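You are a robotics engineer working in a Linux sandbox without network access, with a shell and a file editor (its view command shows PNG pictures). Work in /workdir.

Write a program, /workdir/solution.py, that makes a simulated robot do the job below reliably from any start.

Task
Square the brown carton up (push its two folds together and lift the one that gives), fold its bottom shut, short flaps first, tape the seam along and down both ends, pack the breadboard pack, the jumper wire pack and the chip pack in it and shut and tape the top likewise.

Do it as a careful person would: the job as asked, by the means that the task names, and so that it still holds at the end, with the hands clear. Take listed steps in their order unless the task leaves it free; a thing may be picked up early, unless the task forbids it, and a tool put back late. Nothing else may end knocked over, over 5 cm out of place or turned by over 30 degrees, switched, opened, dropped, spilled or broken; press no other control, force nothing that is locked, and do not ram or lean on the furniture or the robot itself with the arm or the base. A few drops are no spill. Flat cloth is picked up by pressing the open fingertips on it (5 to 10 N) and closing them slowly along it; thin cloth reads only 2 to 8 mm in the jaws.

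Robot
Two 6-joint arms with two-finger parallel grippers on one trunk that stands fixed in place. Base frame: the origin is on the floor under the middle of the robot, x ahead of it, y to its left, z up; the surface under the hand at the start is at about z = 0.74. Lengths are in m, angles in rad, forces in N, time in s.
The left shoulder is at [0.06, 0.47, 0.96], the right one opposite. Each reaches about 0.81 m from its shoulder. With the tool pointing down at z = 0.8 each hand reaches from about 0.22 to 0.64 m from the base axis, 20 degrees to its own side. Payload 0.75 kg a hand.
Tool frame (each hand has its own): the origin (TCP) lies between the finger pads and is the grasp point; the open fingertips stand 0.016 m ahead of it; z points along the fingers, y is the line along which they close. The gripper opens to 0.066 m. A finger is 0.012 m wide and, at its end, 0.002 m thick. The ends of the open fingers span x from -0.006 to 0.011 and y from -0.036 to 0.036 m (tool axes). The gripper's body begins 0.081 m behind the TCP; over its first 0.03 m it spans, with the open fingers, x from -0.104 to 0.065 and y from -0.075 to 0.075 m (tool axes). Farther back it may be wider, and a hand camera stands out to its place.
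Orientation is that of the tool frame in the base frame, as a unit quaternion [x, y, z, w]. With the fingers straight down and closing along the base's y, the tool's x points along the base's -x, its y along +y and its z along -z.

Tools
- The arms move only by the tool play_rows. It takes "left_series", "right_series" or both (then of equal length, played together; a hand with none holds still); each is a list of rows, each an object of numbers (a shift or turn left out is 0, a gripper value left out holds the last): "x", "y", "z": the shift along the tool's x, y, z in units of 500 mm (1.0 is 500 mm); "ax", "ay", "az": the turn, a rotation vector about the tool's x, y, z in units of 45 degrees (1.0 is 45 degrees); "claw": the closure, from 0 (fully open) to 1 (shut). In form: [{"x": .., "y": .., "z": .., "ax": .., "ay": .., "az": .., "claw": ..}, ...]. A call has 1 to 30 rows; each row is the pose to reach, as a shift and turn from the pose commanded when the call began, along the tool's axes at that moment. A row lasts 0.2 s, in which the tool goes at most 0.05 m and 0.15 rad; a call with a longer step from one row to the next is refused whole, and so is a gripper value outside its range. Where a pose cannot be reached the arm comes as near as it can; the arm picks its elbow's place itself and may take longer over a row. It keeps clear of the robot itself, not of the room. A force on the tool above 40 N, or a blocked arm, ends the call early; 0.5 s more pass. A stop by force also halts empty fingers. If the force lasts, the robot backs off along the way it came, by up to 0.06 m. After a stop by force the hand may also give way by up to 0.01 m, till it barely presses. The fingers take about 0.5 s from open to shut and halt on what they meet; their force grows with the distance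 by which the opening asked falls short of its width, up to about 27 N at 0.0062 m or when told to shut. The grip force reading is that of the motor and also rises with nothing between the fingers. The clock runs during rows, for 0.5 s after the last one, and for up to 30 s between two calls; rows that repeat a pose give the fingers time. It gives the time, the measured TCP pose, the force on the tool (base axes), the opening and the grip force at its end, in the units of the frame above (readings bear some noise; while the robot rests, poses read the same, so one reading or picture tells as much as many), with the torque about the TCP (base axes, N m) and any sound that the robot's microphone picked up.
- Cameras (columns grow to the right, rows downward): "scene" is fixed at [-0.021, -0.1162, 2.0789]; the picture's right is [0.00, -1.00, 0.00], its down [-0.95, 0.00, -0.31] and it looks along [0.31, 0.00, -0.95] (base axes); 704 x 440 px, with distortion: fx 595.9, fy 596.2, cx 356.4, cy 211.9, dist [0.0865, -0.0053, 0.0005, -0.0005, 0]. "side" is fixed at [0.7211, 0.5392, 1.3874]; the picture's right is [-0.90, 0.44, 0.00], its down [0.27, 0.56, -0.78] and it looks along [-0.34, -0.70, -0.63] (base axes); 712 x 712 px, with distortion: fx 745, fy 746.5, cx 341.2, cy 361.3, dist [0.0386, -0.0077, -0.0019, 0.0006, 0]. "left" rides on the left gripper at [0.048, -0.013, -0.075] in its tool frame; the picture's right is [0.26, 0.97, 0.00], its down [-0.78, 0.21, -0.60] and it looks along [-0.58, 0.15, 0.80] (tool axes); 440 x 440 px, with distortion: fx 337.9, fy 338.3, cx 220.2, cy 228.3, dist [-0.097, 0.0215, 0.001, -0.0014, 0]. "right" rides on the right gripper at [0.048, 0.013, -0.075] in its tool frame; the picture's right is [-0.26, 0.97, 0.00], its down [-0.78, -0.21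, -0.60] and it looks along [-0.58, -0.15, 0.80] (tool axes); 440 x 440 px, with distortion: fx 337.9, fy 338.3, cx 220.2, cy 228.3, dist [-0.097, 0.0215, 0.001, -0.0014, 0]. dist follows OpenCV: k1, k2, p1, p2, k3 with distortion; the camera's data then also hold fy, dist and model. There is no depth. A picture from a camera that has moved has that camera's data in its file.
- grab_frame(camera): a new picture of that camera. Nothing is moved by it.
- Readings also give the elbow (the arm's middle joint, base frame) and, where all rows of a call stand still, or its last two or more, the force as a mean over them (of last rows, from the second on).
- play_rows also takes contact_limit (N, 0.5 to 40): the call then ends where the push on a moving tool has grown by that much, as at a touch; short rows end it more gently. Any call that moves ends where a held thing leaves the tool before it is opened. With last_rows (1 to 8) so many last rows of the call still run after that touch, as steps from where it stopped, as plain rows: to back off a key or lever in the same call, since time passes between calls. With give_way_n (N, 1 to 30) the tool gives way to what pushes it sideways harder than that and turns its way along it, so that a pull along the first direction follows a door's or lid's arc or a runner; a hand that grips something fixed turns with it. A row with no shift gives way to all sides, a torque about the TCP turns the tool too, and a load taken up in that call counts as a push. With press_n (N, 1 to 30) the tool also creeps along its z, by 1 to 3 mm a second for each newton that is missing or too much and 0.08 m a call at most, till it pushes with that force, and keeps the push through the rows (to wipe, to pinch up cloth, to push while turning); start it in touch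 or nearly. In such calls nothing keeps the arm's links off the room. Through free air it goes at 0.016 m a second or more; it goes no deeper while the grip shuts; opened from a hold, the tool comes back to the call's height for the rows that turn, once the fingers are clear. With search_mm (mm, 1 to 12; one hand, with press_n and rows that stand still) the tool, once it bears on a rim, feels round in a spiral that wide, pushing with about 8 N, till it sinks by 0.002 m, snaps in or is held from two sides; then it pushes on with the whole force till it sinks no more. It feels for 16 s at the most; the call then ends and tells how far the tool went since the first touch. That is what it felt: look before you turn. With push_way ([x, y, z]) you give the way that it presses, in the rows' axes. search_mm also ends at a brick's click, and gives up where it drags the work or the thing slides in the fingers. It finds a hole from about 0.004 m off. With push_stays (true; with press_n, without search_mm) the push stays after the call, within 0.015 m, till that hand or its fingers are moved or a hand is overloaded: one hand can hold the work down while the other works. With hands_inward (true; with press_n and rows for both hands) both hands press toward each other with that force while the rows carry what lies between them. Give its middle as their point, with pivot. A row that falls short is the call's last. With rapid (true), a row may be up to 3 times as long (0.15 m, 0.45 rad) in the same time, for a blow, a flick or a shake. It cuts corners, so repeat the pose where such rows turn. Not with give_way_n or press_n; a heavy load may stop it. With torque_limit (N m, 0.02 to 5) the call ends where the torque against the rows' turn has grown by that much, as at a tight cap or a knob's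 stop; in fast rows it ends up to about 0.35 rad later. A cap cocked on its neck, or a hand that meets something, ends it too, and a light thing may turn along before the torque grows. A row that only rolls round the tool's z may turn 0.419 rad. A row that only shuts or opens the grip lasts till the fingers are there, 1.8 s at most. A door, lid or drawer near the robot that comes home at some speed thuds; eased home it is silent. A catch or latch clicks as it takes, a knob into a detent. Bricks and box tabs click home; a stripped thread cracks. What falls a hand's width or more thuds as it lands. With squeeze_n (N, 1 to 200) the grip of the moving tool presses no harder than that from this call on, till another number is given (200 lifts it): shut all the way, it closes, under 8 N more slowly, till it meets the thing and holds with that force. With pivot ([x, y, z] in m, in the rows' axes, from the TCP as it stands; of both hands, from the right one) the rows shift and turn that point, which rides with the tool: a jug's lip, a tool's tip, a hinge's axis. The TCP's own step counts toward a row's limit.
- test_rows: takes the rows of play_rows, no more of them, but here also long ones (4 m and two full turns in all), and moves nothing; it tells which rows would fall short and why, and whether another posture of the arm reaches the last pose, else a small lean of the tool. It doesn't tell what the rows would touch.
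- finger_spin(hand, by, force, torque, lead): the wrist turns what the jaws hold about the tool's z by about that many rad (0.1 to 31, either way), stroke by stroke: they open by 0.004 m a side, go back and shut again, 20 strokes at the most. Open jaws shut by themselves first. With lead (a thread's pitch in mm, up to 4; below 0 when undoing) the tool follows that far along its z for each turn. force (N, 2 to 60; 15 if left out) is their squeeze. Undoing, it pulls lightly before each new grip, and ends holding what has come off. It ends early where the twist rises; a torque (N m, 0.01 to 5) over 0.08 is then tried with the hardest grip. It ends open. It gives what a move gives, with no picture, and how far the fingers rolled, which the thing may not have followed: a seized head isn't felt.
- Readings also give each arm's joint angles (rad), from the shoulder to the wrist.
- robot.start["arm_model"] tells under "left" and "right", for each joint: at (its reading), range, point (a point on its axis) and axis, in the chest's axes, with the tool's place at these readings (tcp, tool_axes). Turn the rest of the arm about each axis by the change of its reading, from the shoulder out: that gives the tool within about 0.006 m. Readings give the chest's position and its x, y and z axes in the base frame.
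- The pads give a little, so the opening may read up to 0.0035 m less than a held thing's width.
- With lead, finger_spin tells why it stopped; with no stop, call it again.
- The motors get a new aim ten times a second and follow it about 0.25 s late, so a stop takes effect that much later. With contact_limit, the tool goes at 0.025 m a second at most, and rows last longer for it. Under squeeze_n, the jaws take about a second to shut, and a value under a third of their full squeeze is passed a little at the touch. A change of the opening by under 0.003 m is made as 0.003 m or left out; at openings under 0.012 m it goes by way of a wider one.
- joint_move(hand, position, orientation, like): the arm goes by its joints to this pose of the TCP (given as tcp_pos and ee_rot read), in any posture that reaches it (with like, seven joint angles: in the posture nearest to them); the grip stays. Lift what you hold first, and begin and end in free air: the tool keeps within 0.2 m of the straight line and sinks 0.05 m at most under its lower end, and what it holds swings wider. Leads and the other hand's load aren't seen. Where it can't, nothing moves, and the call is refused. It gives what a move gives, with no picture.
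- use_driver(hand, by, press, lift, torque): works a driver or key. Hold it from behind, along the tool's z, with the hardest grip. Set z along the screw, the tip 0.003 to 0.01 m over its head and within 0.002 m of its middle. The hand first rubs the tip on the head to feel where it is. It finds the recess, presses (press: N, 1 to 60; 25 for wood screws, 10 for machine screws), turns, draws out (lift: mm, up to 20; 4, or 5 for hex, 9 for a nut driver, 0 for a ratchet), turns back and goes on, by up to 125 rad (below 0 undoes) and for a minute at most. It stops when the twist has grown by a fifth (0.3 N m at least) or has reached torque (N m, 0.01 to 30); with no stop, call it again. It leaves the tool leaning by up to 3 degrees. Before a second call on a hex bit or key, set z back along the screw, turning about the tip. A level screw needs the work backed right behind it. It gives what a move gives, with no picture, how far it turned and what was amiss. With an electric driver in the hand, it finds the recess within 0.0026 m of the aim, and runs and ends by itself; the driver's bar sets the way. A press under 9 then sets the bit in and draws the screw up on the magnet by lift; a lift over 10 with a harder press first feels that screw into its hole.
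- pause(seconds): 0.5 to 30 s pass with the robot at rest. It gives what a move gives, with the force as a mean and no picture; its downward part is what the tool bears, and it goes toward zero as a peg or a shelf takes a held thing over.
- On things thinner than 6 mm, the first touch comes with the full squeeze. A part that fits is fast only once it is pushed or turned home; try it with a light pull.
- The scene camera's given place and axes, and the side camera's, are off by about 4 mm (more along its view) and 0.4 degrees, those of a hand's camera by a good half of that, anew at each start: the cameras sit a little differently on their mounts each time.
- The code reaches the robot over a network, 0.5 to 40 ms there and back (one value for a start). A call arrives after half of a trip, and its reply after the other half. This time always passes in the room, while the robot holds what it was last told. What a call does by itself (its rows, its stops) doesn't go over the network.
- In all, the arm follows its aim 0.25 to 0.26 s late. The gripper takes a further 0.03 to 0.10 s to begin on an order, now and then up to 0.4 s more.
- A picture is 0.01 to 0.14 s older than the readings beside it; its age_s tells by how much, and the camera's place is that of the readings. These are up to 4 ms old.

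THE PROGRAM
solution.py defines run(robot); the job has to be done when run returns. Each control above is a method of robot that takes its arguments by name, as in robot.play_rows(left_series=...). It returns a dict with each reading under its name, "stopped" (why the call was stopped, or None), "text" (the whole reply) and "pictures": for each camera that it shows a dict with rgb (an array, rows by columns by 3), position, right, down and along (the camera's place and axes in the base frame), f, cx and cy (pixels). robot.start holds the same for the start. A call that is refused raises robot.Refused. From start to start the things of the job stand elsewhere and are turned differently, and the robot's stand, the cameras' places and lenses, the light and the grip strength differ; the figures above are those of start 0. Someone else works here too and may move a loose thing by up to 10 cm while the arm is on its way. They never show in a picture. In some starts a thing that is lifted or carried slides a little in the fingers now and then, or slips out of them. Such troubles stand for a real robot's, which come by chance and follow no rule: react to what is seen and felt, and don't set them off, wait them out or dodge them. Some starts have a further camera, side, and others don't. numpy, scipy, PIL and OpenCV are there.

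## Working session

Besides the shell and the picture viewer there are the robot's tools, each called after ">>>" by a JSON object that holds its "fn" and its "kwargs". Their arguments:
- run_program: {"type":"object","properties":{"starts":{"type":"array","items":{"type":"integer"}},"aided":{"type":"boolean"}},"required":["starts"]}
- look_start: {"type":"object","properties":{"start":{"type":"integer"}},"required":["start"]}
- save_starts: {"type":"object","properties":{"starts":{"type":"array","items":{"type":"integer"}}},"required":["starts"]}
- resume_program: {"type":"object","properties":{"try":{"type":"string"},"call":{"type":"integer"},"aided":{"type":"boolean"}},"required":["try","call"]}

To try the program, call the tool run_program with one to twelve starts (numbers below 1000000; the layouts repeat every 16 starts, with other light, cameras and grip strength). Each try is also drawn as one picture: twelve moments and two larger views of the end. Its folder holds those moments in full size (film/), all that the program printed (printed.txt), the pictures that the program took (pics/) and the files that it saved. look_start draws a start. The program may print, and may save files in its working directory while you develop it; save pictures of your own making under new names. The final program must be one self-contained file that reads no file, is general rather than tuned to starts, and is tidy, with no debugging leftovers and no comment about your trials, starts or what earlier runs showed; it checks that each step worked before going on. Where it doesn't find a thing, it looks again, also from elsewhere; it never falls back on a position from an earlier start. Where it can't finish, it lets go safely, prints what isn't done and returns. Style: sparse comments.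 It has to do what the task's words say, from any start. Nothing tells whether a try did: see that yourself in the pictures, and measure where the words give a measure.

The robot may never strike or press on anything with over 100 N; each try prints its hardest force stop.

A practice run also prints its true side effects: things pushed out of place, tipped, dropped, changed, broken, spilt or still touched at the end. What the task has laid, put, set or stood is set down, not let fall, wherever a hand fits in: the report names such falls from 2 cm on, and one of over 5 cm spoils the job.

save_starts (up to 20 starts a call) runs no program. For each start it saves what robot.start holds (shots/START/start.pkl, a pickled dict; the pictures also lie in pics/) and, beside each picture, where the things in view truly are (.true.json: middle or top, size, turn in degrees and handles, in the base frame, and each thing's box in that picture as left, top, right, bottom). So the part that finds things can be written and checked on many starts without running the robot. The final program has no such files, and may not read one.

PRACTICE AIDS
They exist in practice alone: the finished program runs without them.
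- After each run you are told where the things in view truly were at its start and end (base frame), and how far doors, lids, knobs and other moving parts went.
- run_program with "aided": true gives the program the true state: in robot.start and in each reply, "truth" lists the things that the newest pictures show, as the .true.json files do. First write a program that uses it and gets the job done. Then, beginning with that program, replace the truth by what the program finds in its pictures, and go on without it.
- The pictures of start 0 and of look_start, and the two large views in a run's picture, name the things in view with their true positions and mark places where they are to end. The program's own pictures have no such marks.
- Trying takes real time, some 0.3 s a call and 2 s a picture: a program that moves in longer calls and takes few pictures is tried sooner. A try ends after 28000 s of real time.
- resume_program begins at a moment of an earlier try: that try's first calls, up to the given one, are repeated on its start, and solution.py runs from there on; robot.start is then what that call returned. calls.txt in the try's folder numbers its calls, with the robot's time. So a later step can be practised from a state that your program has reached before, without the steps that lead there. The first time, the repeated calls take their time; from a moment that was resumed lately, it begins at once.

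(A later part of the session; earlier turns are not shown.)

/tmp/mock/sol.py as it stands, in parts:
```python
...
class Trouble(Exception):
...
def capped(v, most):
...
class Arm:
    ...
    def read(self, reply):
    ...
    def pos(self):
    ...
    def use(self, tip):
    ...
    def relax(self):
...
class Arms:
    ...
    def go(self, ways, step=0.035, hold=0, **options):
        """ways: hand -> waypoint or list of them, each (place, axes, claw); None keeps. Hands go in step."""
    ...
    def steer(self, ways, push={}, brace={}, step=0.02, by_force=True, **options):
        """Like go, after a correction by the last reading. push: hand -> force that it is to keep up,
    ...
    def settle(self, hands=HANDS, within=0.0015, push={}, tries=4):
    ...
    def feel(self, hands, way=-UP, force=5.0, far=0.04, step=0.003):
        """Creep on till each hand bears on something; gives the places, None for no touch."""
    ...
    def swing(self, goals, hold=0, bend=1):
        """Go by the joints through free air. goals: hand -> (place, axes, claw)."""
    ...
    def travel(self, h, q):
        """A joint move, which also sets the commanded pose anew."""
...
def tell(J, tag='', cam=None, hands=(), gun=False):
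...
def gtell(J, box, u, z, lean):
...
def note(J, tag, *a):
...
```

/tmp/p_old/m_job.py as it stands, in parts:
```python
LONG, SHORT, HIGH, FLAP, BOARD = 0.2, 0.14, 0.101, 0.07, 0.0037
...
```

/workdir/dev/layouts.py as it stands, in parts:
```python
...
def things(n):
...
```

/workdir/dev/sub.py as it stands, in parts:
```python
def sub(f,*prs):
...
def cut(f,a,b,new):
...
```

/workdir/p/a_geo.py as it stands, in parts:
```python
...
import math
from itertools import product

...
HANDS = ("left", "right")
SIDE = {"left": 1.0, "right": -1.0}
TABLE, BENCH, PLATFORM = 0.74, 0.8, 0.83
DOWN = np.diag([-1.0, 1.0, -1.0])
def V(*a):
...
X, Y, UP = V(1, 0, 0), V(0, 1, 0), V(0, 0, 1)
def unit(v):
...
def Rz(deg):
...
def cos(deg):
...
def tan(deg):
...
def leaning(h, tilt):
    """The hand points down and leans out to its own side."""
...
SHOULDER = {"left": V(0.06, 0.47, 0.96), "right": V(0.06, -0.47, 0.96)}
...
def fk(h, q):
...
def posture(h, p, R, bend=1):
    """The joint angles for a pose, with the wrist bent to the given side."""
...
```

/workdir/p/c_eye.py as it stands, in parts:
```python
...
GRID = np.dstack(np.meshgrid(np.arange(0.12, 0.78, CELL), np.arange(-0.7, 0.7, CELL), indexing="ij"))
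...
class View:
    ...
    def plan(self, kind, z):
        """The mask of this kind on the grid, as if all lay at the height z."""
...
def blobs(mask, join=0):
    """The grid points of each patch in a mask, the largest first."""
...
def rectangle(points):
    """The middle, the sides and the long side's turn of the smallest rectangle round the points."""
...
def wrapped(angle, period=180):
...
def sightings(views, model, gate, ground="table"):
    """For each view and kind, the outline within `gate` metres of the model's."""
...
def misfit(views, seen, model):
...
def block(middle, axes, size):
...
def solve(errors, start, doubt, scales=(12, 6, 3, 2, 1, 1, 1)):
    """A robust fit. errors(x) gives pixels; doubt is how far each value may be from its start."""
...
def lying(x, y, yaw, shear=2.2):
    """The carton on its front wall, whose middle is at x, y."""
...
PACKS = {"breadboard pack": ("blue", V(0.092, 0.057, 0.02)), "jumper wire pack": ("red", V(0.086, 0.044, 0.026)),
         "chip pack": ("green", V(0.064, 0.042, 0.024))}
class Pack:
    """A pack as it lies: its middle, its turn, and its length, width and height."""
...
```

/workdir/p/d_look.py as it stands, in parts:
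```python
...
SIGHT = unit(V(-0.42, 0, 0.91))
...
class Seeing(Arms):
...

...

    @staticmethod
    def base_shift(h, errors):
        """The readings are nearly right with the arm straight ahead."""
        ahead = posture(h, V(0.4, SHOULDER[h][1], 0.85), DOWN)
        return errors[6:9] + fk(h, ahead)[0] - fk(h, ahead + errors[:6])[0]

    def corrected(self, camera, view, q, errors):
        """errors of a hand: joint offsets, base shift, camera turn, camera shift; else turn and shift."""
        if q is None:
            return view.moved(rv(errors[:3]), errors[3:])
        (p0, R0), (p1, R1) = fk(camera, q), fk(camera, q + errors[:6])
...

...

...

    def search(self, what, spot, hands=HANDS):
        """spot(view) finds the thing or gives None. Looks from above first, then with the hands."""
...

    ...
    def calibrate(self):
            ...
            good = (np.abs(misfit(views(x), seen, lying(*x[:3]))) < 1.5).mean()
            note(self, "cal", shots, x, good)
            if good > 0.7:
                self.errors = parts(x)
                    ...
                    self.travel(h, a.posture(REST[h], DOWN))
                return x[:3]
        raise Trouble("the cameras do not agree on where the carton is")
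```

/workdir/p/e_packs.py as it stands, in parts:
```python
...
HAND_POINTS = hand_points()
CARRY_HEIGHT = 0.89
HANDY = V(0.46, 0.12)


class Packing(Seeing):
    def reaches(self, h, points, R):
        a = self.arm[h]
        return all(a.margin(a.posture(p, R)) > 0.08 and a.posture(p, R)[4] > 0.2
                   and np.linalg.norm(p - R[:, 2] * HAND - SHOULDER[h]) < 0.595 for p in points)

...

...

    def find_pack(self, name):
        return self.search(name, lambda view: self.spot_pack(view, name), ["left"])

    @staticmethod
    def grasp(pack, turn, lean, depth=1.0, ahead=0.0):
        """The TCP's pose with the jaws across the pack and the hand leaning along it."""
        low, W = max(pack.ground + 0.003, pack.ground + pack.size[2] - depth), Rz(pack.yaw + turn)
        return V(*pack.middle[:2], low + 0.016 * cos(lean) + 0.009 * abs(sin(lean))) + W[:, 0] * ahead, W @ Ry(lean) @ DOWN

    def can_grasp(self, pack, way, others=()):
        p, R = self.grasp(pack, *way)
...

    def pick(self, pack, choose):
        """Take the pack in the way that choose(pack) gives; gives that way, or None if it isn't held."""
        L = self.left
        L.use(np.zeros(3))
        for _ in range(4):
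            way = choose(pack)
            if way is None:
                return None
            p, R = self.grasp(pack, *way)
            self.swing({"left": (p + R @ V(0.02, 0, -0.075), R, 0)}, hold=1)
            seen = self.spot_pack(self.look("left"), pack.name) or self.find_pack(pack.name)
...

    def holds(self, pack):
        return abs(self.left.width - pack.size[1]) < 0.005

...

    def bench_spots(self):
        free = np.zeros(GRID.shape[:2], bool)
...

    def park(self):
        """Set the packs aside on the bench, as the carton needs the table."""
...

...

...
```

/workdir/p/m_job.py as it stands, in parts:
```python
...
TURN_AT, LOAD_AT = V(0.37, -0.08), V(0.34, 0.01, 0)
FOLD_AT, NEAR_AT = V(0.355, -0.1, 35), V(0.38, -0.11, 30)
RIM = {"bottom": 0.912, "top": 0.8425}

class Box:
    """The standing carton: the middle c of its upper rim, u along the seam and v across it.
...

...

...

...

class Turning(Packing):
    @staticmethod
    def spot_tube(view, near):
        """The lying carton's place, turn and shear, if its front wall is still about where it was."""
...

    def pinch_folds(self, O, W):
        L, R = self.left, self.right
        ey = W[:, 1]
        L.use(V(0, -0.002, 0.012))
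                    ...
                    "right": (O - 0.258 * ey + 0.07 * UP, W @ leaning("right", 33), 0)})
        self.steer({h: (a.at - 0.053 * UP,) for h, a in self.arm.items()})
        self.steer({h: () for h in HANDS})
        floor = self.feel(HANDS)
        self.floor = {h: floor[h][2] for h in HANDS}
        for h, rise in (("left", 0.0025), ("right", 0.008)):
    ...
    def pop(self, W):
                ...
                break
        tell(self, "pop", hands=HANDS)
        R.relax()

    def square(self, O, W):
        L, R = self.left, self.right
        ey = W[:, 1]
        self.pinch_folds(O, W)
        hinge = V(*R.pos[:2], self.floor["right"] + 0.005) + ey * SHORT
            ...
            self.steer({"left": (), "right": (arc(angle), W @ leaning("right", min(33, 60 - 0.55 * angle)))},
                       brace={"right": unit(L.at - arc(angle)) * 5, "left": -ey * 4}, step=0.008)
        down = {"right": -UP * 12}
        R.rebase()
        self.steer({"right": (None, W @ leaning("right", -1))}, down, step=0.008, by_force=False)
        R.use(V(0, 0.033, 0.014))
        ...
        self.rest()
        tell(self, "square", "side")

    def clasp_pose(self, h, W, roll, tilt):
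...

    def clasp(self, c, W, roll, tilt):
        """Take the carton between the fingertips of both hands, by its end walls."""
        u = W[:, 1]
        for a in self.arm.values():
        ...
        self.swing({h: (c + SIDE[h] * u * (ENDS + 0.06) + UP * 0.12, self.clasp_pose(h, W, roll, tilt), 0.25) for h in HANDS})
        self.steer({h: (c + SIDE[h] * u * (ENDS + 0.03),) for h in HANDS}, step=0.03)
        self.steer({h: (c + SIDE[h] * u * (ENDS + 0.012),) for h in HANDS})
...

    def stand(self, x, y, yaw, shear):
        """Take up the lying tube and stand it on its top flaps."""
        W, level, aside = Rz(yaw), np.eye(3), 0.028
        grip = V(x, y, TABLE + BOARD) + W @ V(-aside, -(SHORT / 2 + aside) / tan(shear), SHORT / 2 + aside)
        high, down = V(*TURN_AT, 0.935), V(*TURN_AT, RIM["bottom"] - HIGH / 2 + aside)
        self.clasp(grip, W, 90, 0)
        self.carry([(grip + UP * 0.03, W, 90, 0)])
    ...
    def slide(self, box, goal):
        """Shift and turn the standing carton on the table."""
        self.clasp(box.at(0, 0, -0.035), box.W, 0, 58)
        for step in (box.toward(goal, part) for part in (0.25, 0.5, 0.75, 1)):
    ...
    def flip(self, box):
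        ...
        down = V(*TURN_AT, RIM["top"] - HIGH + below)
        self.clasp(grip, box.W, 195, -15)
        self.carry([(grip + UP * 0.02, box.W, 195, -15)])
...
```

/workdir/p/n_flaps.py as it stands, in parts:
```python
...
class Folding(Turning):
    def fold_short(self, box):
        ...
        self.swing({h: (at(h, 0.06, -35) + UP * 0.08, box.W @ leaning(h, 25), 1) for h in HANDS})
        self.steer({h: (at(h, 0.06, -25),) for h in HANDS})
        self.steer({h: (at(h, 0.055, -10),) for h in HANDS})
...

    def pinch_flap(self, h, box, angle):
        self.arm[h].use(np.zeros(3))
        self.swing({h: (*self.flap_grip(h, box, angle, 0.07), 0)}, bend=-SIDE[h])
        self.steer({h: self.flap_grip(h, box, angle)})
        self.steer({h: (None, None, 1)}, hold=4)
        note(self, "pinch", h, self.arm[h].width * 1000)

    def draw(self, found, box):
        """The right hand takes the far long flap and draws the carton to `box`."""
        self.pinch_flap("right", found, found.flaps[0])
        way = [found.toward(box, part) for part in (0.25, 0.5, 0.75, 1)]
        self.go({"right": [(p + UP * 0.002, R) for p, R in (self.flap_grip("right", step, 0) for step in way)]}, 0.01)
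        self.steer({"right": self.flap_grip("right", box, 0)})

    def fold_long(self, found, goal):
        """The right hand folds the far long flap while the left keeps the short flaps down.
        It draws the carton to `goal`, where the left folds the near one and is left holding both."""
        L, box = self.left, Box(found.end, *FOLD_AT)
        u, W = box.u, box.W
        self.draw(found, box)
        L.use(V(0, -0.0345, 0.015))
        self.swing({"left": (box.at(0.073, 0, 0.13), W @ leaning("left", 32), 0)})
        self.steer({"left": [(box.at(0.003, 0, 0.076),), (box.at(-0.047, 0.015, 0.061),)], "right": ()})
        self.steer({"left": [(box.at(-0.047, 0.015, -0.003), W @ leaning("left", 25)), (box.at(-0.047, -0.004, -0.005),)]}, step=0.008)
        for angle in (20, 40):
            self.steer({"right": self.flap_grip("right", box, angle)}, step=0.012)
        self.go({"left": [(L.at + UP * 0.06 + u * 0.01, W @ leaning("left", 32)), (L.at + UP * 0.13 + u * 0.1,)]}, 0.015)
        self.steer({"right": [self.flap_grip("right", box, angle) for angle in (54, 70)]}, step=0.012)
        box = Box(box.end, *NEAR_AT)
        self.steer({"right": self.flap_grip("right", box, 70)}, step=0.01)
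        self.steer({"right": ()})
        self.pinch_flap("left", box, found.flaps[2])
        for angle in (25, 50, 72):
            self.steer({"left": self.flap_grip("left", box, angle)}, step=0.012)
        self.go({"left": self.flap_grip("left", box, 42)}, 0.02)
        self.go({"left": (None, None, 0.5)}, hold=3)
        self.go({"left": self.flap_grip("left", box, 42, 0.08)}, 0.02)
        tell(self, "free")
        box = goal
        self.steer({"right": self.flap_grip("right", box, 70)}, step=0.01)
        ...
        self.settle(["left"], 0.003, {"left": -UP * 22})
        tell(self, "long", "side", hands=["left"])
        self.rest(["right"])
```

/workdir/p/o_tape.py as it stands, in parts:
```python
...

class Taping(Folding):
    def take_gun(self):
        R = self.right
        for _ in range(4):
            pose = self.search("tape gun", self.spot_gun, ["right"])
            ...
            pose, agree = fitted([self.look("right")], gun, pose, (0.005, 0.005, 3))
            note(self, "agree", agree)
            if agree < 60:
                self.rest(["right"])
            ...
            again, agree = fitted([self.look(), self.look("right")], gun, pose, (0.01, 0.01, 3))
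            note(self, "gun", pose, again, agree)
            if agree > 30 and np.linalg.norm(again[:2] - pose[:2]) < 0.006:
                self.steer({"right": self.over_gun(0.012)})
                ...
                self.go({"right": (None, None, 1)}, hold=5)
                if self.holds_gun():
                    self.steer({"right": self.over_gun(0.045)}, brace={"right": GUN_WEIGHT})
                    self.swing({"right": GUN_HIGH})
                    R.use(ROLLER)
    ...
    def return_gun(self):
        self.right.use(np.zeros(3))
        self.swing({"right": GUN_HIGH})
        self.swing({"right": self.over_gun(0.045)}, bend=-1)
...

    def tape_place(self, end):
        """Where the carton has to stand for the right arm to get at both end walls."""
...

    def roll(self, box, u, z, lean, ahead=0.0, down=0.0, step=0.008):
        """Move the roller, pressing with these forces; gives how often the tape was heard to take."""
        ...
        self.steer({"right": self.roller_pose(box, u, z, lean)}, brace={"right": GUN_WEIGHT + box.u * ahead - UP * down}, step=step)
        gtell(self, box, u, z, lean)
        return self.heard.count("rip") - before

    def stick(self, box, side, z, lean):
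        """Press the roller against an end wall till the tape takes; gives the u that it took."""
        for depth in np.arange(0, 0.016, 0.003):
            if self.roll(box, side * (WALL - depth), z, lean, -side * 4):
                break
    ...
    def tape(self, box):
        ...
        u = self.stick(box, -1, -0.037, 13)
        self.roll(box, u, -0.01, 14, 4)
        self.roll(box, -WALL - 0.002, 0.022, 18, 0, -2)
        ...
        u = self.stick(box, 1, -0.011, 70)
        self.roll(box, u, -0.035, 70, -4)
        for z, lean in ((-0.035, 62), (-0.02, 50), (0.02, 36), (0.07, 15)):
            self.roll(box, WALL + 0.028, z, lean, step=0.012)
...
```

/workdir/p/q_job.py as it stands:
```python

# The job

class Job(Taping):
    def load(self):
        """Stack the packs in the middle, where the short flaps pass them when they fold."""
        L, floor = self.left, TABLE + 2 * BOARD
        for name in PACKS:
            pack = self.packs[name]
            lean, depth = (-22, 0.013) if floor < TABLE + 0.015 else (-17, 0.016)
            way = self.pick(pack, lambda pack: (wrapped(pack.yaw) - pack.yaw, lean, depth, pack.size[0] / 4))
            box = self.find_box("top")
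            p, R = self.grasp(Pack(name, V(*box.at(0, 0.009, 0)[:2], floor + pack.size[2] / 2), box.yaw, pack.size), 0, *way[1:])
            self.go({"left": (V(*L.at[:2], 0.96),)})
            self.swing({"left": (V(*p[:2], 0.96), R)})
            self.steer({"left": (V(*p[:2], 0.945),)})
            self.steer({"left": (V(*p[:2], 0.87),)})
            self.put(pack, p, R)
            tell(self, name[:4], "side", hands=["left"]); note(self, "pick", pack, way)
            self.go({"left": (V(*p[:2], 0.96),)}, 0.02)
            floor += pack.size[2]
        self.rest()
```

```bash
cd /workdir && cp -r p /workdir/dev/p_ctx8 && cat > /tmp/e.py <<'E'
exec(open('dev/sub.py').read())
sub('p/a_geo.py','from itertools import product','from contextlib import suppress\nfrom functools import partial\nfrom itertools import product')
# looking
sub('p/d_look.py','''            note(self, "cal", shots, x, good)
''','','                return x[:3]\n','                return\n')
sub('p/d_look.py','''    def search(self, what''','''    def around(self, middle, u, hands=HANDS):
        """Views of the carton from its ends and from above."""
        goals = {}
        for h in hands:
            a, target = self.arm[h], middle + SIDE[h] * u * 0.03
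            poses = [a.fk(q) for q in self.vantages(h, target, (0.33,))]
            goals[h] = (*max(poses, key=lambda pose: -pose[1] @ SIGHT @ (SIDE[h] * u + UP), default=(REST[h], DOWN)), 0)
            a.use(np.zeros(3))
        self.swing(goals, hold=2)
        views = [self.look(h) for h in hands]
        self.rest(hands)
        return views + [self.look()]

    def unmoved(self, carton):
        """A last look before the hands touch the carton."""
        view = self.look()
        gaps = np.abs(misfit([view], sightings([view], carton.model(), 0.11), carton.model()))
        if (gaps > 4).sum() > 30 + 0.25 * len(gaps):
            raise Trouble("the carton has been moved")

    def search(self, what''')
sub('p/d_look.py','''    @staticmethod
    def spot_flat(view):''','''    @staticmethod
    def spot_card(view):
        """The carton's rough place and turn, whichever way it stands."""
        for points in blobs(view.plan("card", 0.83) | view.plan("roll", 0.83), 3)[:1]:
            if len(points) > 3000:
                middle, _, angle = rectangle(points)
                return middle, wrapped(angle - 15, 90) + 15

    @staticmethod
    def spot_flat(view):''')
# packs
cut('p/e_packs.py','class Packing','    def reaches','''class Packing(Seeing):
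    carried = None

''')
cut('p/e_packs.py','    def find_pack','    @staticmethod','''    def find_pack(self, name):
        pack = self.spot_pack(self.look("left"), name)
        if pack is None:
            self.go({"left": (V(*self.left.at[:2], max(self.left.at[2], 0.96)),)})
            self.rest()
            pack = self.search(name, lambda view: self.spot_pack(view, name), ["left"])
        return pack

''')
cut('p/e_packs.py','    def can_grasp','    def holds','''    def can_grasp(self, pack, way):
        p, R = self.grasp(pack, *way)
        x, y, z = (points := p + HAND_POINTS @ R.T).T
        floor = np.where(x < 0.195, PLATFORM + 0.01, np.where(y > 0.23, BENCH, pack.ground))
        return (self.reaches("left", [p, p - R[:, 2] * 0.08, V(*p[:2], CARRY_HEIGHT)], R) and (z > floor).all()
                and all(other.depth(points).max() < -0.003 for name, other in self.things.items() if name != pack.name))

    def pick(self, name, choose):
        """Take the pack in the way that choose(pack) gives. False if there is no such way."""
        L, pack = self.left, self.things[name]
        L.use(np.zeros(3))
        for _ in range(4):
            way = choose(pack)
            if way is None:
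                return False
            p, R = self.grasp(pack, *way)
            self.swing({"left": (p + R @ HOVER, R, 0)}, hold=1)
            before, pack = pack, self.find_pack(name)
            pack.yaw = before.yaw + wrapped(pack.yaw - before.yaw)
            self.things[name] = pack
            if np.linalg.norm(pack.middle - before.middle) < 0.012 and abs(pack.yaw - before.yaw) < 10 and np.linalg.norm(L.at - p) < 0.09:
                break
            self.go({"left": (V(*L.at[:2], max(L.at[2], CARRY_HEIGHT)),)})
        else:
            raise Trouble(f"the {name} is not where it was seen")
        p, R = self.grasp(pack, *way)
        self.steer({"left": (p + UP * (pack.size[2] + 0.004), R)})
        self.settle(["left"], 0.001)
        self.steer({"left": (p,)}, step=0.01)
        if L.pos[2] > p[2] + 0.005:
            raise Trouble(f"the fingers came down on the {name}")
        self.carried = pack, way
        self.go({"left": (None, None, 1)}, hold=4)
        self.check_pack()
        self.go({"left": (V(*p[:2], CARRY_HEIGHT),)}, 0.02)
        self.check_pack()
        return True

''')
cut('p/e_packs.py','    def holds','    def bench_spots','''    def holds_pack(self):
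        return self.carried is not None and abs(self.left.width - self.carried[0].size[1]) < 0.005

    def check_pack(self):
        if not self.holds_pack():
            raise Trouble(f"the {self.carried[0].name} is not in the fingers")

    def put(self, p, R):
        """Set the held pack down with the TCP at about p, and let go."""
        self.steer({"left": (p + UP * 0.012, R)})
        self.steer({"left": (p + UP * 0.004,)}, step=0.006)
        self.feel(["left"], far=0.012, force=3.0)
        self.left.relax()
        self.go({"left": (None, None, max(0.0, 1 - (self.carried[0].size[1] + 0.012) / 0.066))}, hold=2)
        self.carried = None

''')
cut('p/e_packs.py','    def park',None,'''    def parking(self, pack, way):
        """The hand's pose that sets the pack, held in this way, on its spot on the bench; None if there is none."""
        parked = Pack(pack.name, self.spots[pack.name] + UP * pack.size[2] / 2, 0, pack.size)
        return next((self.grasp(parked, turn, *way[1:]) for turn in (0, 180) if self.can_grasp(parked, (turn, *way[1:]))), None)

    def way_aside(self, pack):
        turns = sorted((0, 180), key=lambda turn: abs(wrapped(pack.yaw + turn + 20, 360)))
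        return next(((turn, lean) for lean in (0, -12, 12, -24, 24, -36, 36) for turn in turns
                     if self.can_grasp(pack, (turn, lean)) and self.parking(pack, (turn, lean))), None)

    def lay_aside(self):
        pose = self.parking(*self.carried)
        if pose is None:
            raise Trouble("there is no room to set the pack down")
        p, R = pose
        self.swing({"left": (V(*p[:2], CARRY_HEIGHT), R)})
        self.check_pack()
        self.put(p, R)
        self.go({"left": [(V(*p[:2], CARRY_HEIGHT),), (p + R @ HOVER + UP * 0.025,)]}, hold=1)

    def set_aside(self, name):
        """Carry the pack to its spot on the bench or, if it can't be grasped, draw it to a better place."""
        if self.pick(name, self.way_aside):
            return self.lay_aside()
        pack = self.things[name]
        top = pack.middle + UP * pack.size[2] / 2
        goal = HANDY if pack.ground < BENCH - 0.01 else self.spots[name][:2]
        self.drag({"left": (top, top + np.r_[capped(goal - top[:2], 0.1), 0])})

    def stow(self, name, box, floor):
        """Lay the pack in the middle of the carton, where the short flaps pass it when they fold."""
        L = self.left
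        lean, depth = (-22, 0.013) if floor < TABLE + 0.015 else (-17, 0.016)

        def choose(pack):
            way = (wrapped(pack.yaw) - pack.yaw, lean, depth, pack.size[0] / 4)
            return way if pack.ground > BENCH - 0.01 and self.can_grasp(pack, way) else None

        if not self.pick(name, choose):
            self.set_aside(name)
            self.things[name] = self.find_pack(name)
            return self.rest()
        pack, way = self.carried
        p, R = self.grasp(Pack(name, V(*box.at(0, 0.009, 0)[:2], floor + pack.size[2] / 2), box.yaw, pack.size), 0, *way[1:])
        self.go({"left": (V(*L.at[:2], 0.96),)})
        self.swing({"left": (V(*p[:2], 0.96), R)})
        self.check_pack()
        self.unmoved(box)
        self.steer({"left": (V(*p[:2], 0.945),)})
        self.steer({"left": (V(*p[:2], 0.87),)})
        self.put(p, R)
        self.go({"left": (V(*p[:2], 0.96),)}, 0.02)
        self.rest()

    def packed(self, name, box):
        within = (np.abs((GRID - box.c[:2]) @ box.W[:2, :2]) < (SHORT / 2, LONG / 2)).all(-1)
        shows = lambda camera: (self.look(camera).plan(PACKS[name][0], box.c[2] - HIGH / 2) & within).sum() > 50
        seen = shows("scene")
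        for q in self.vantages("left", box.c)[:not seen]:
            self.peer("left", q)
            seen = shows("left")
            self.rest()
        return seen
''')
sub('p/e_packs.py','CARRY_HEIGHT = 0.89\nHANDY = V(0.46, 0.12)','CARRY_HEIGHT, HOVER, HANDY = 0.89, V(0.02, 0, -0.075), V(0.46, 0.12)')
# carton
cut('p/m_job.py','FOLD_AT, NEAR_AT','class Box','''FOLD_AT, NEAR_AT, TAPE_AT = V(0.355, -0.1, 35), V(0.38, -0.11, 30), V(0.34, -0.16, 32)
RIM = {"bottom": 0.912, "top": 0.8425}
FOLDS = ((0, 0, 0, 0), (0, 70, 0, 70), (90, 90, 90, 90), (35, 80, 35, 80), (35, 75, 0, 75), (0, 0, 0, 70), (0, 70, 0, 0))


class Tube:
    """The carton lying on its front wall, whose middle is c."""
    end = "side"

    def __init__(self, x, y, yaw, shear=2.2):
        self.c, self.yaw, self.shear, self.W = V(x, y, TABLE), yaw, shear, Rz(yaw)

    def model(self):
        return lying(*self.c[:2], self.yaw, self.shear)


''')
cut('p/m_job.py','\n\nclass Turning','    def pinch_folds','''
    def tape_in(self, views):
        """The share of the strip that shows, along the seam and down both ends."""

        def shows(view, spot, out):
            pixels = view.pixels(spot + np.outer((0, -0.045, 0.045), self.v))
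            middle, *beside = ndimage.map_coordinates(view.tint[..., 1], pixels.T[::-1], order=1)
            return unit(view.p - spot) @ out > 0.3 and middle < min(-0.75, min(beside) - 0.2)

        pieces = [(self.at(u, 0, 0.002), UP) for u in np.linspace(-0.09, 0.09, 8)]
        pieces += [(self.at(side * ENDS, 0, z), side * self.u) for side in (-1, 1) for z in (-0.011, -0.028)]
        return np.mean([any(shows(view, *piece) for view in views) for piece in pieces])


class Turning(Packing):
    def examine(self, middle, yaw, ends, hands=HANDS):
        """The carton as it is. ends: which of its side, bottom and top may be up."""
        W = Rz(yaw)
        views = self.around(V(*middle, 0.88), W[:, 1], hands)
        seen = sightings(views, {"card": block(V(*middle, 0.84), W, 0.2)[None]}, 0.1)
        errors = lambda carton: misfit(views, seen, carton.model())
        guesses = [(partial(Box, end), V(*middle, yaw, 88, *flaps), V(0.02, 0.02, 8, 5, 12, 12, 12, 12))
                   for end in ends if end != "side" for flaps in FOLDS]
        guesses += [(Tube, V(*middle + W[:2, 1] * cos(shear) * SHORT / 2, yaw, shear), V(0.02, 0.02, 8, 15))
                    for shear in (2, 30, 60, 84) if "side" in ends]
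        fits = [kind(*solve(lambda x: errors(kind(*x)), start, doubt, (25, 12, 6, 3, 2, 1, 1))) for kind, start, doubt in guesses]
        carton = min(fits, key=lambda fit: np.minimum(np.abs(errors(fit)), 6).sum())
        if (np.abs(errors(carton)) < 3).sum() < 50 + 0.55 * len(errors(carton)):
            raise Trouble("the carton does not stand as it should")
        if carton.end != "side":
            # Shut and upside down, it has the same outline as upright and open.
            turned = Box("bottom", *carton.c[:2], carton.yaw, carton.shear, 90, 90, 90, 90)
            carton = turned if len(ends) > 1 and turned.tape_in(views) > 0.5 else carton
            carton.tape = carton.tape_in(views)
        return carton

    def find_carton(self, ends):
        return self.examine(*self.search("carton", self.spot_card), ends)

    def place_flat(self):
        """Draw the flat carton to where both hands can work on it."""
        for _ in range(5):
            flat = Tube(*self.search("flat carton", self.spot_flat))
            if np.abs(flat.c - FLAT_AT).max() < 0.012 and abs(flat.yaw) < 3:
                return flat
            grips = {"left": V(0, 0.06, 0.0085), "right": V(0, -0.16, 0.012)}
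            self.drag({h: (flat.c + flat.W @ grip, FLAT_AT + grip) for h, grip in grips.items()})
        raise Trouble("the flat carton does not slide")

''')
sub('p/m_job.py','''    def pinch_folds(self, O, W):
        L, R = self.left, self.right
''','''    def pinch_folds(self, flat):
        L, R, O, W = self.left, self.right, flat.c, flat.W
''','''        self.steer({h: (a.at - 0.053 * UP,)''','''        self.unmoved(flat)
        self.steer({h: (a.at - 0.053 * UP,)''','''        self.floor = {h''','''        if any(place is None for place in floor.values()):
            raise Trouble("the fingertips did not find the table")
        self.floor = {h''','''        tell(self, "pop", hands=HANDS)
''','','''        tell(self, "square", "side")
''','','''    def square(self, O, W):
        L, R = self.left, self.right
        ey = W[:, 1]
        self.pinch_folds(O, W)''','''    def square(self):
        flat = self.place_flat()
        L, R, W = self.left, self.right, flat.W
        ey = W[:, 1]
        self.pinch_folds(flat)''',
'''    def clasp(self, c, W, roll, tilt):
        """Take the carton between the fingertips of both hands, by its end walls."""
        u = W[:, 1]''','''    def clasp(self, carton, c, roll, tilt):
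        """Take the carton between the fingertips of both hands, by its end walls."""
        W, u = carton.W, carton.W[:, 1]''','''        self.steer({h: (c + SIDE[h] * u * (ENDS + 0.03),)''','''        self.unmoved(carton)
        self.steer({h: (c + SIDE[h] * u * (ENDS + 0.03),)''',
'''    def stand(self, x, y, yaw, shear):''','''    def stand(self, tube):''','''        W, level, aside = Rz(yaw), np.eye(3), 0.028
        grip = V(x, y, TABLE + BOARD) + W @ V(-aside, -(SHORT / 2 + aside) / tan(shear), SHORT / 2 + aside)''','''        W, level, aside = tube.W, np.eye(3), 0.028
        grip = tube.c + W @ V(-aside, -(SHORT / 2 + aside) / tan(tube.shear), BOARD + SHORT / 2 + aside)''',
'self.clasp(grip, W, 90, 0)','self.clasp(tube, grip, 90, 0)','self.clasp(box.at(0, 0, -0.035), box.W, 0, 58)','self.clasp(box, box.at(0, 0, -0.035), 0, 58)','self.clasp(grip, box.W, 195, -15)','self.clasp(box, grip, 195, -15)')
# flaps
sub('p/n_flaps.py','''        self.steer({h: (at(h, 0.06, -25),)''','''        self.unmoved(box)
        self.steer({h: (at(h, 0.06, -25),)''')
cut('p/n_flaps.py','    def pinch_flap','        self.steer({"right": [self.flap_grip("right", box, angle) for angle in (54','''    def pinch_flap(self, h, box, angle):
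        self.arm[h].use(np.zeros(3))
        self.swing({h: (*self.flap_grip(h, box, angle, 0.07), 0)}, bend=-SIDE[h])
        if h == "right":
            self.unmoved(box)
        self.steer({h: self.flap_grip(h, box, angle)})
        self.steer({h: (None, None, 1)}, hold=4)
        if not 0.001 < self.arm[h].width < 0.006:
            raise Trouble("the flap is not in the fingers")

    def draw(self, found, box, angle):
        """The right hand takes the far long flap and draws the carton to `box`."""
        self.pinch_flap("right", found, found.flaps[0])
        way = [found.toward(box, part) for part in (0.25, 0.5, 0.75, 1)]
        self.go({"right": [(p + UP * 0.002, R) for p, R in (self.flap_grip("right", step, angle) for step in way)]}, 0.01)
        self.steer({"right": self.flap_grip("right", box, angle)})

    def pass_short(self, box):
        """The left hand keeps the short flaps down till the far long flap has come over them."""
        L, u, W = self.left, box.u, box.W
        L.use(V(0, -0.0345, 0.015))
        self.swing({"left": (box.at(0.073, 0, 0.13), W @ leaning("left", 32), 0)})
        self.steer({"left": [(box.at(0.003, 0, 0.076),), (box.at(-0.047, 0.015, 0.061),)], "right": ()})
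        self.steer({"left": [(box.at(-0.047, 0.015, -0.003), W @ leaning("left", 25)), (box.at(-0.047, -0.004, -0.005),)]}, step=0.008)
        for angle in (20, 40):
            self.steer({"right": self.flap_grip("right", box, angle)}, step=0.012)
        self.go({"left": [(L.at + UP * 0.06 + u * 0.01, W @ leaning("left", 32)), (L.at + UP * 0.13 + u * 0.1,)]}, 0.015)

    def fold_long(self, found):
        """The right hand folds the far long flap and the left the near one; the left is left holding both."""
        L, box, begun = self.left, Box(found.end, *FOLD_AT), found.flaps[0] > 20
        self.draw(found, box, found.flaps[0] * begun)
        if not begun:
            self.pass_short(box)
''')
sub('p/n_flaps.py','''        for angle in (25, 50, 72):
            self.steer({"left": self.flap_grip("left", box, angle)}''','''        for angle in (max(25, found.flaps[2]), 50, 72):
            self.steer({"left": self.flap_grip("left", box, angle)}''','''        tell(self, "free")
        box = goal''','''        box = Box(box.end, *TAPE_AT)''','''        tell(self, "long", "side", hands=["left"])
''','')
# tape
sub('p/o_tape.py','''class Taping(Folding):
''','''class Taping(Folding):
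    gun_home = None

''','''            note(self, "agree", agree)
''','','''            note(self, "gun", pose, again, agree)
''','','''                if self.holds_gun():
''','''                if self.holds_gun():
                    self.gun_home = self.gun_home or self.gun_place
''','''        self.right.use(np.zeros(3))
        self.swing({"right": GUN_HIGH})''','''        self.gun_place = self.gun_home
        self.right.use(np.zeros(3))
        self.swing({"right": GUN_HIGH})''','''step=0.008)
        self.go({"right": (None, None, 0)}, hold=3)
''','''step=0.008)
        self.gun_home = None
        self.go({"right": (None, None, 0)}, hold=3)
''','''        gtell(self, box, u, z, lean)
''','''        if not self.holds_gun():
            raise Trouble("the tape gun has slipped")
''','''        for depth in np.arange(0, 0.016, 0.003):
            if self.roll(box, side * (WALL - depth), z, lean, -side * 4):''','''        for depth in np.arange(0, 0.02, 0.003):
            if self.roll(box, side * (WALL - depth), z, lean, -side * 4) or -side * self.right.push @ box.u > 9:''')
cut('p/o_tape.py','    def tape_place','    def roll(','')
cut('p/o_tape.py','        L, R = self.left, self.right\n        view','        self.roll(box, u, -0.01, 14, 4)','''        L = self.left
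        self.take_gun()
        self.swing({"right": self.roller_pose(box, -WALL - 0.045, 0.05, 30)})
        self.roll(box, -WALL - 0.03, -0.049, 18, step=0.02)
        self.roll(box, -WALL - 0.008, -0.048, 11)
        u = self.stick(box, -1, -0.048, 10)
        self.roll(box, u, -0.029, 12, 4)
''')
sub('p/o_tape.py','''        self.roll(box, u, -0.035, 70, -4)
        for z, lean in ((-0.035, 62),''','''        for z in (-0.032, -0.052):
            self.roll(box, u, z, 70, -4)
        for z, lean in ((-0.048, 64),''')
open('p/o_tape.py','a').write('''
    def seal(self, box):
        """Shut the long flaps, unless tape holds them already, and lay a strip."""
        if min(box.flaps[::2]) > 75:
            self.hold_aside(box)
        else:
            self.fold_long(box)
            box = self.examine(TAPE_AT[:2], TAPE_AT[2], [box.end], ["right"])
            if min(box.flaps[::2]) < 70:
                raise Trouble("the long flaps are not held shut")
        self.tape(box)
''')
open('p/q_job.py','w').write('''

# The job

class Job(Taping):
    def retreat(self):
        """Draw both hands back from the work, and lay down what they still carry."""
        loaded = {"right": self.gun_home is not None and self.holds_gun(), "left": self.holds_pack()}
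        for h in loaded:
            a = self.arm[h]
            a.relax()
            a.R = a.axes
            with suppress(Trouble):
                if not loaded[h] and 0.001 < a.width < 0.06:
                    self.go({h: (None, None, max(0.0, 0.6 - a.width / 0.066))}, hold=3)
                self.go({h: (a.at + 0.045 * (UP if a.R[2, 2] < -0.77 else -a.R[:, 2]),)}, 0.012)
                while a.at[2] < 1.0:
                    self.go({h: (a.at + UP * 0.05,)}, 0.02)
        for h in loaded:
            a = self.arm[h]
            a.use(np.zeros(3))
            self.travel(h, a.posture(*(GUN_HIGH if h == "right" and loaded[h] else (REST[h], DOWN))))
        if loaded["left"]:
            self.lay_aside()
        if loaded["right"]:
            self.return_gun()
        self.carried = None
        self.rest()

    def attempt(self, act, *arguments):
        try:
            return act(*arguments)
        except (Trouble, self.robot.Refused) as trouble:
            print(f"Trying again: {trouble}.")
            self.retreat()

    def until(self, act, done, ends, failure, tries=4):
        """Act on the carton till a look at it shows that done. ends: which way up it may be afterwards."""
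        for _ in range(tries):
            self.attempt(act, self.carton)
            self.carton = self.attempt(self.find_carton, ends) or self.find_carton(ends)
            if done(self.carton):
                return
        raise Trouble(failure)

    def prepare(self):
        for h in HANDS:
            self.travel(h, posture(h, REST[h], DOWN))
        self.calibrate()

    def clear_table(self):
        """Set the packs aside on the bench, as the carton needs the table."""
        self.spots = dict(zip(reversed(PACKS), self.bench_spots()))
        self.rest()
        self.things = {name: self.find_pack(name) for name in PACKS}
        for _ in range(14):
            waiting = [pack for pack in self.things.values() if pack.ground < BENCH - 0.01]
            if not waiting:
                return self.rest()
            name = min(waiting, key=lambda pack: (self.way_aside(pack) is None, np.linalg.norm(pack.middle - SHOULDER["left"]))).name
            self.attempt(self.set_aside, name)
            self.things[name] = self.find_pack(name)
        raise Trouble("the packs could not be set aside")

    def square_up(self):
        self.carton = None
        self.until(lambda tube: self.square(), lambda tube: tube.shear > 65, ["side"], "the carton does not open", 5)

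    def stand_up(self):
        self.until(self.stand, lambda carton: carton.end == "bottom", ["side", "bottom"], "the carton does not stand up")

    def fold(self):
        self.until(self.fold_short, lambda box: min(box.flaps[1::2]) > 50, [self.carton.end], "the short flaps do not stay down")

    def close(self):
        self.until(self.seal, lambda box: box.tape == 1, [self.carton.end], "the tape does not cover the seam and both ends")
        if self.gun_home:
            self.take_gun()
            self.return_gun()

    def shift(self, x, y, yaw):
        end = self.carton.end
        there = lambda box: abs(box.c[1] - y) < 0.02 and abs(box.yaw - yaw) < 7
        if not there(self.carton):
            self.until(lambda box: self.slide(box, Box(end, x, y, yaw)), there, [end], "the carton does not slide")

    def turn_over(self):
        def flip(box):
            self.shift(*TURN_AT, 0)
            self.flip(self.carton)

        self.until(flip, lambda box: box.end == "top", ["top", "top"], "the carton does not turn over")

    def load(self):
        self.shift(*LOAD_AT)
        floor = TABLE + 2 * BOARD
        self.things["carton"] = Pack("carton", self.carton.c, self.carton.yaw, V(SHORT + 0.01, LONG + 0.01, 2 * HIGH))
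        for name in PACKS:
            self.until(lambda box: self.stow(name, box, floor), lambda box: self.packed(name, box), ["top"], f"the {name} is not in the carton", 6)
            floor += self.things.pop(name).size[2]


STEPS = (("find the carton", Job.prepare), ("clear the table", Job.clear_table), ("square the carton up", Job.square_up),
         ("stand it bottom up", Job.stand_up), ("fold the short bottom flaps", Job.fold), ("shut and tape the bottom", Job.close),
         ("turn it over", Job.turn_over), ("pack the three packs", Job.load), ("fold the short top flaps", Job.fold),
         ("shut and tape the top", Job.close))


def run(robot):
    job = Job(robot)
    for k, (_, step) in enumerate(STEPS):
        try:
            step(job)
        except Exception as trouble:
            with suppress(Trouble, robot.Refused):
                job.retreat()
            print(f"Stopped: {trouble}. Not done: {', '.join(what for what, _ in STEPS[k:])}.")
            return
    print("The carton is packed, shut and taped at both ends.")
''')
E
python3 /tmp/e.py && grep -n "tell(\|note(" p/[a-q]*.py
```

```text
(no output)
```

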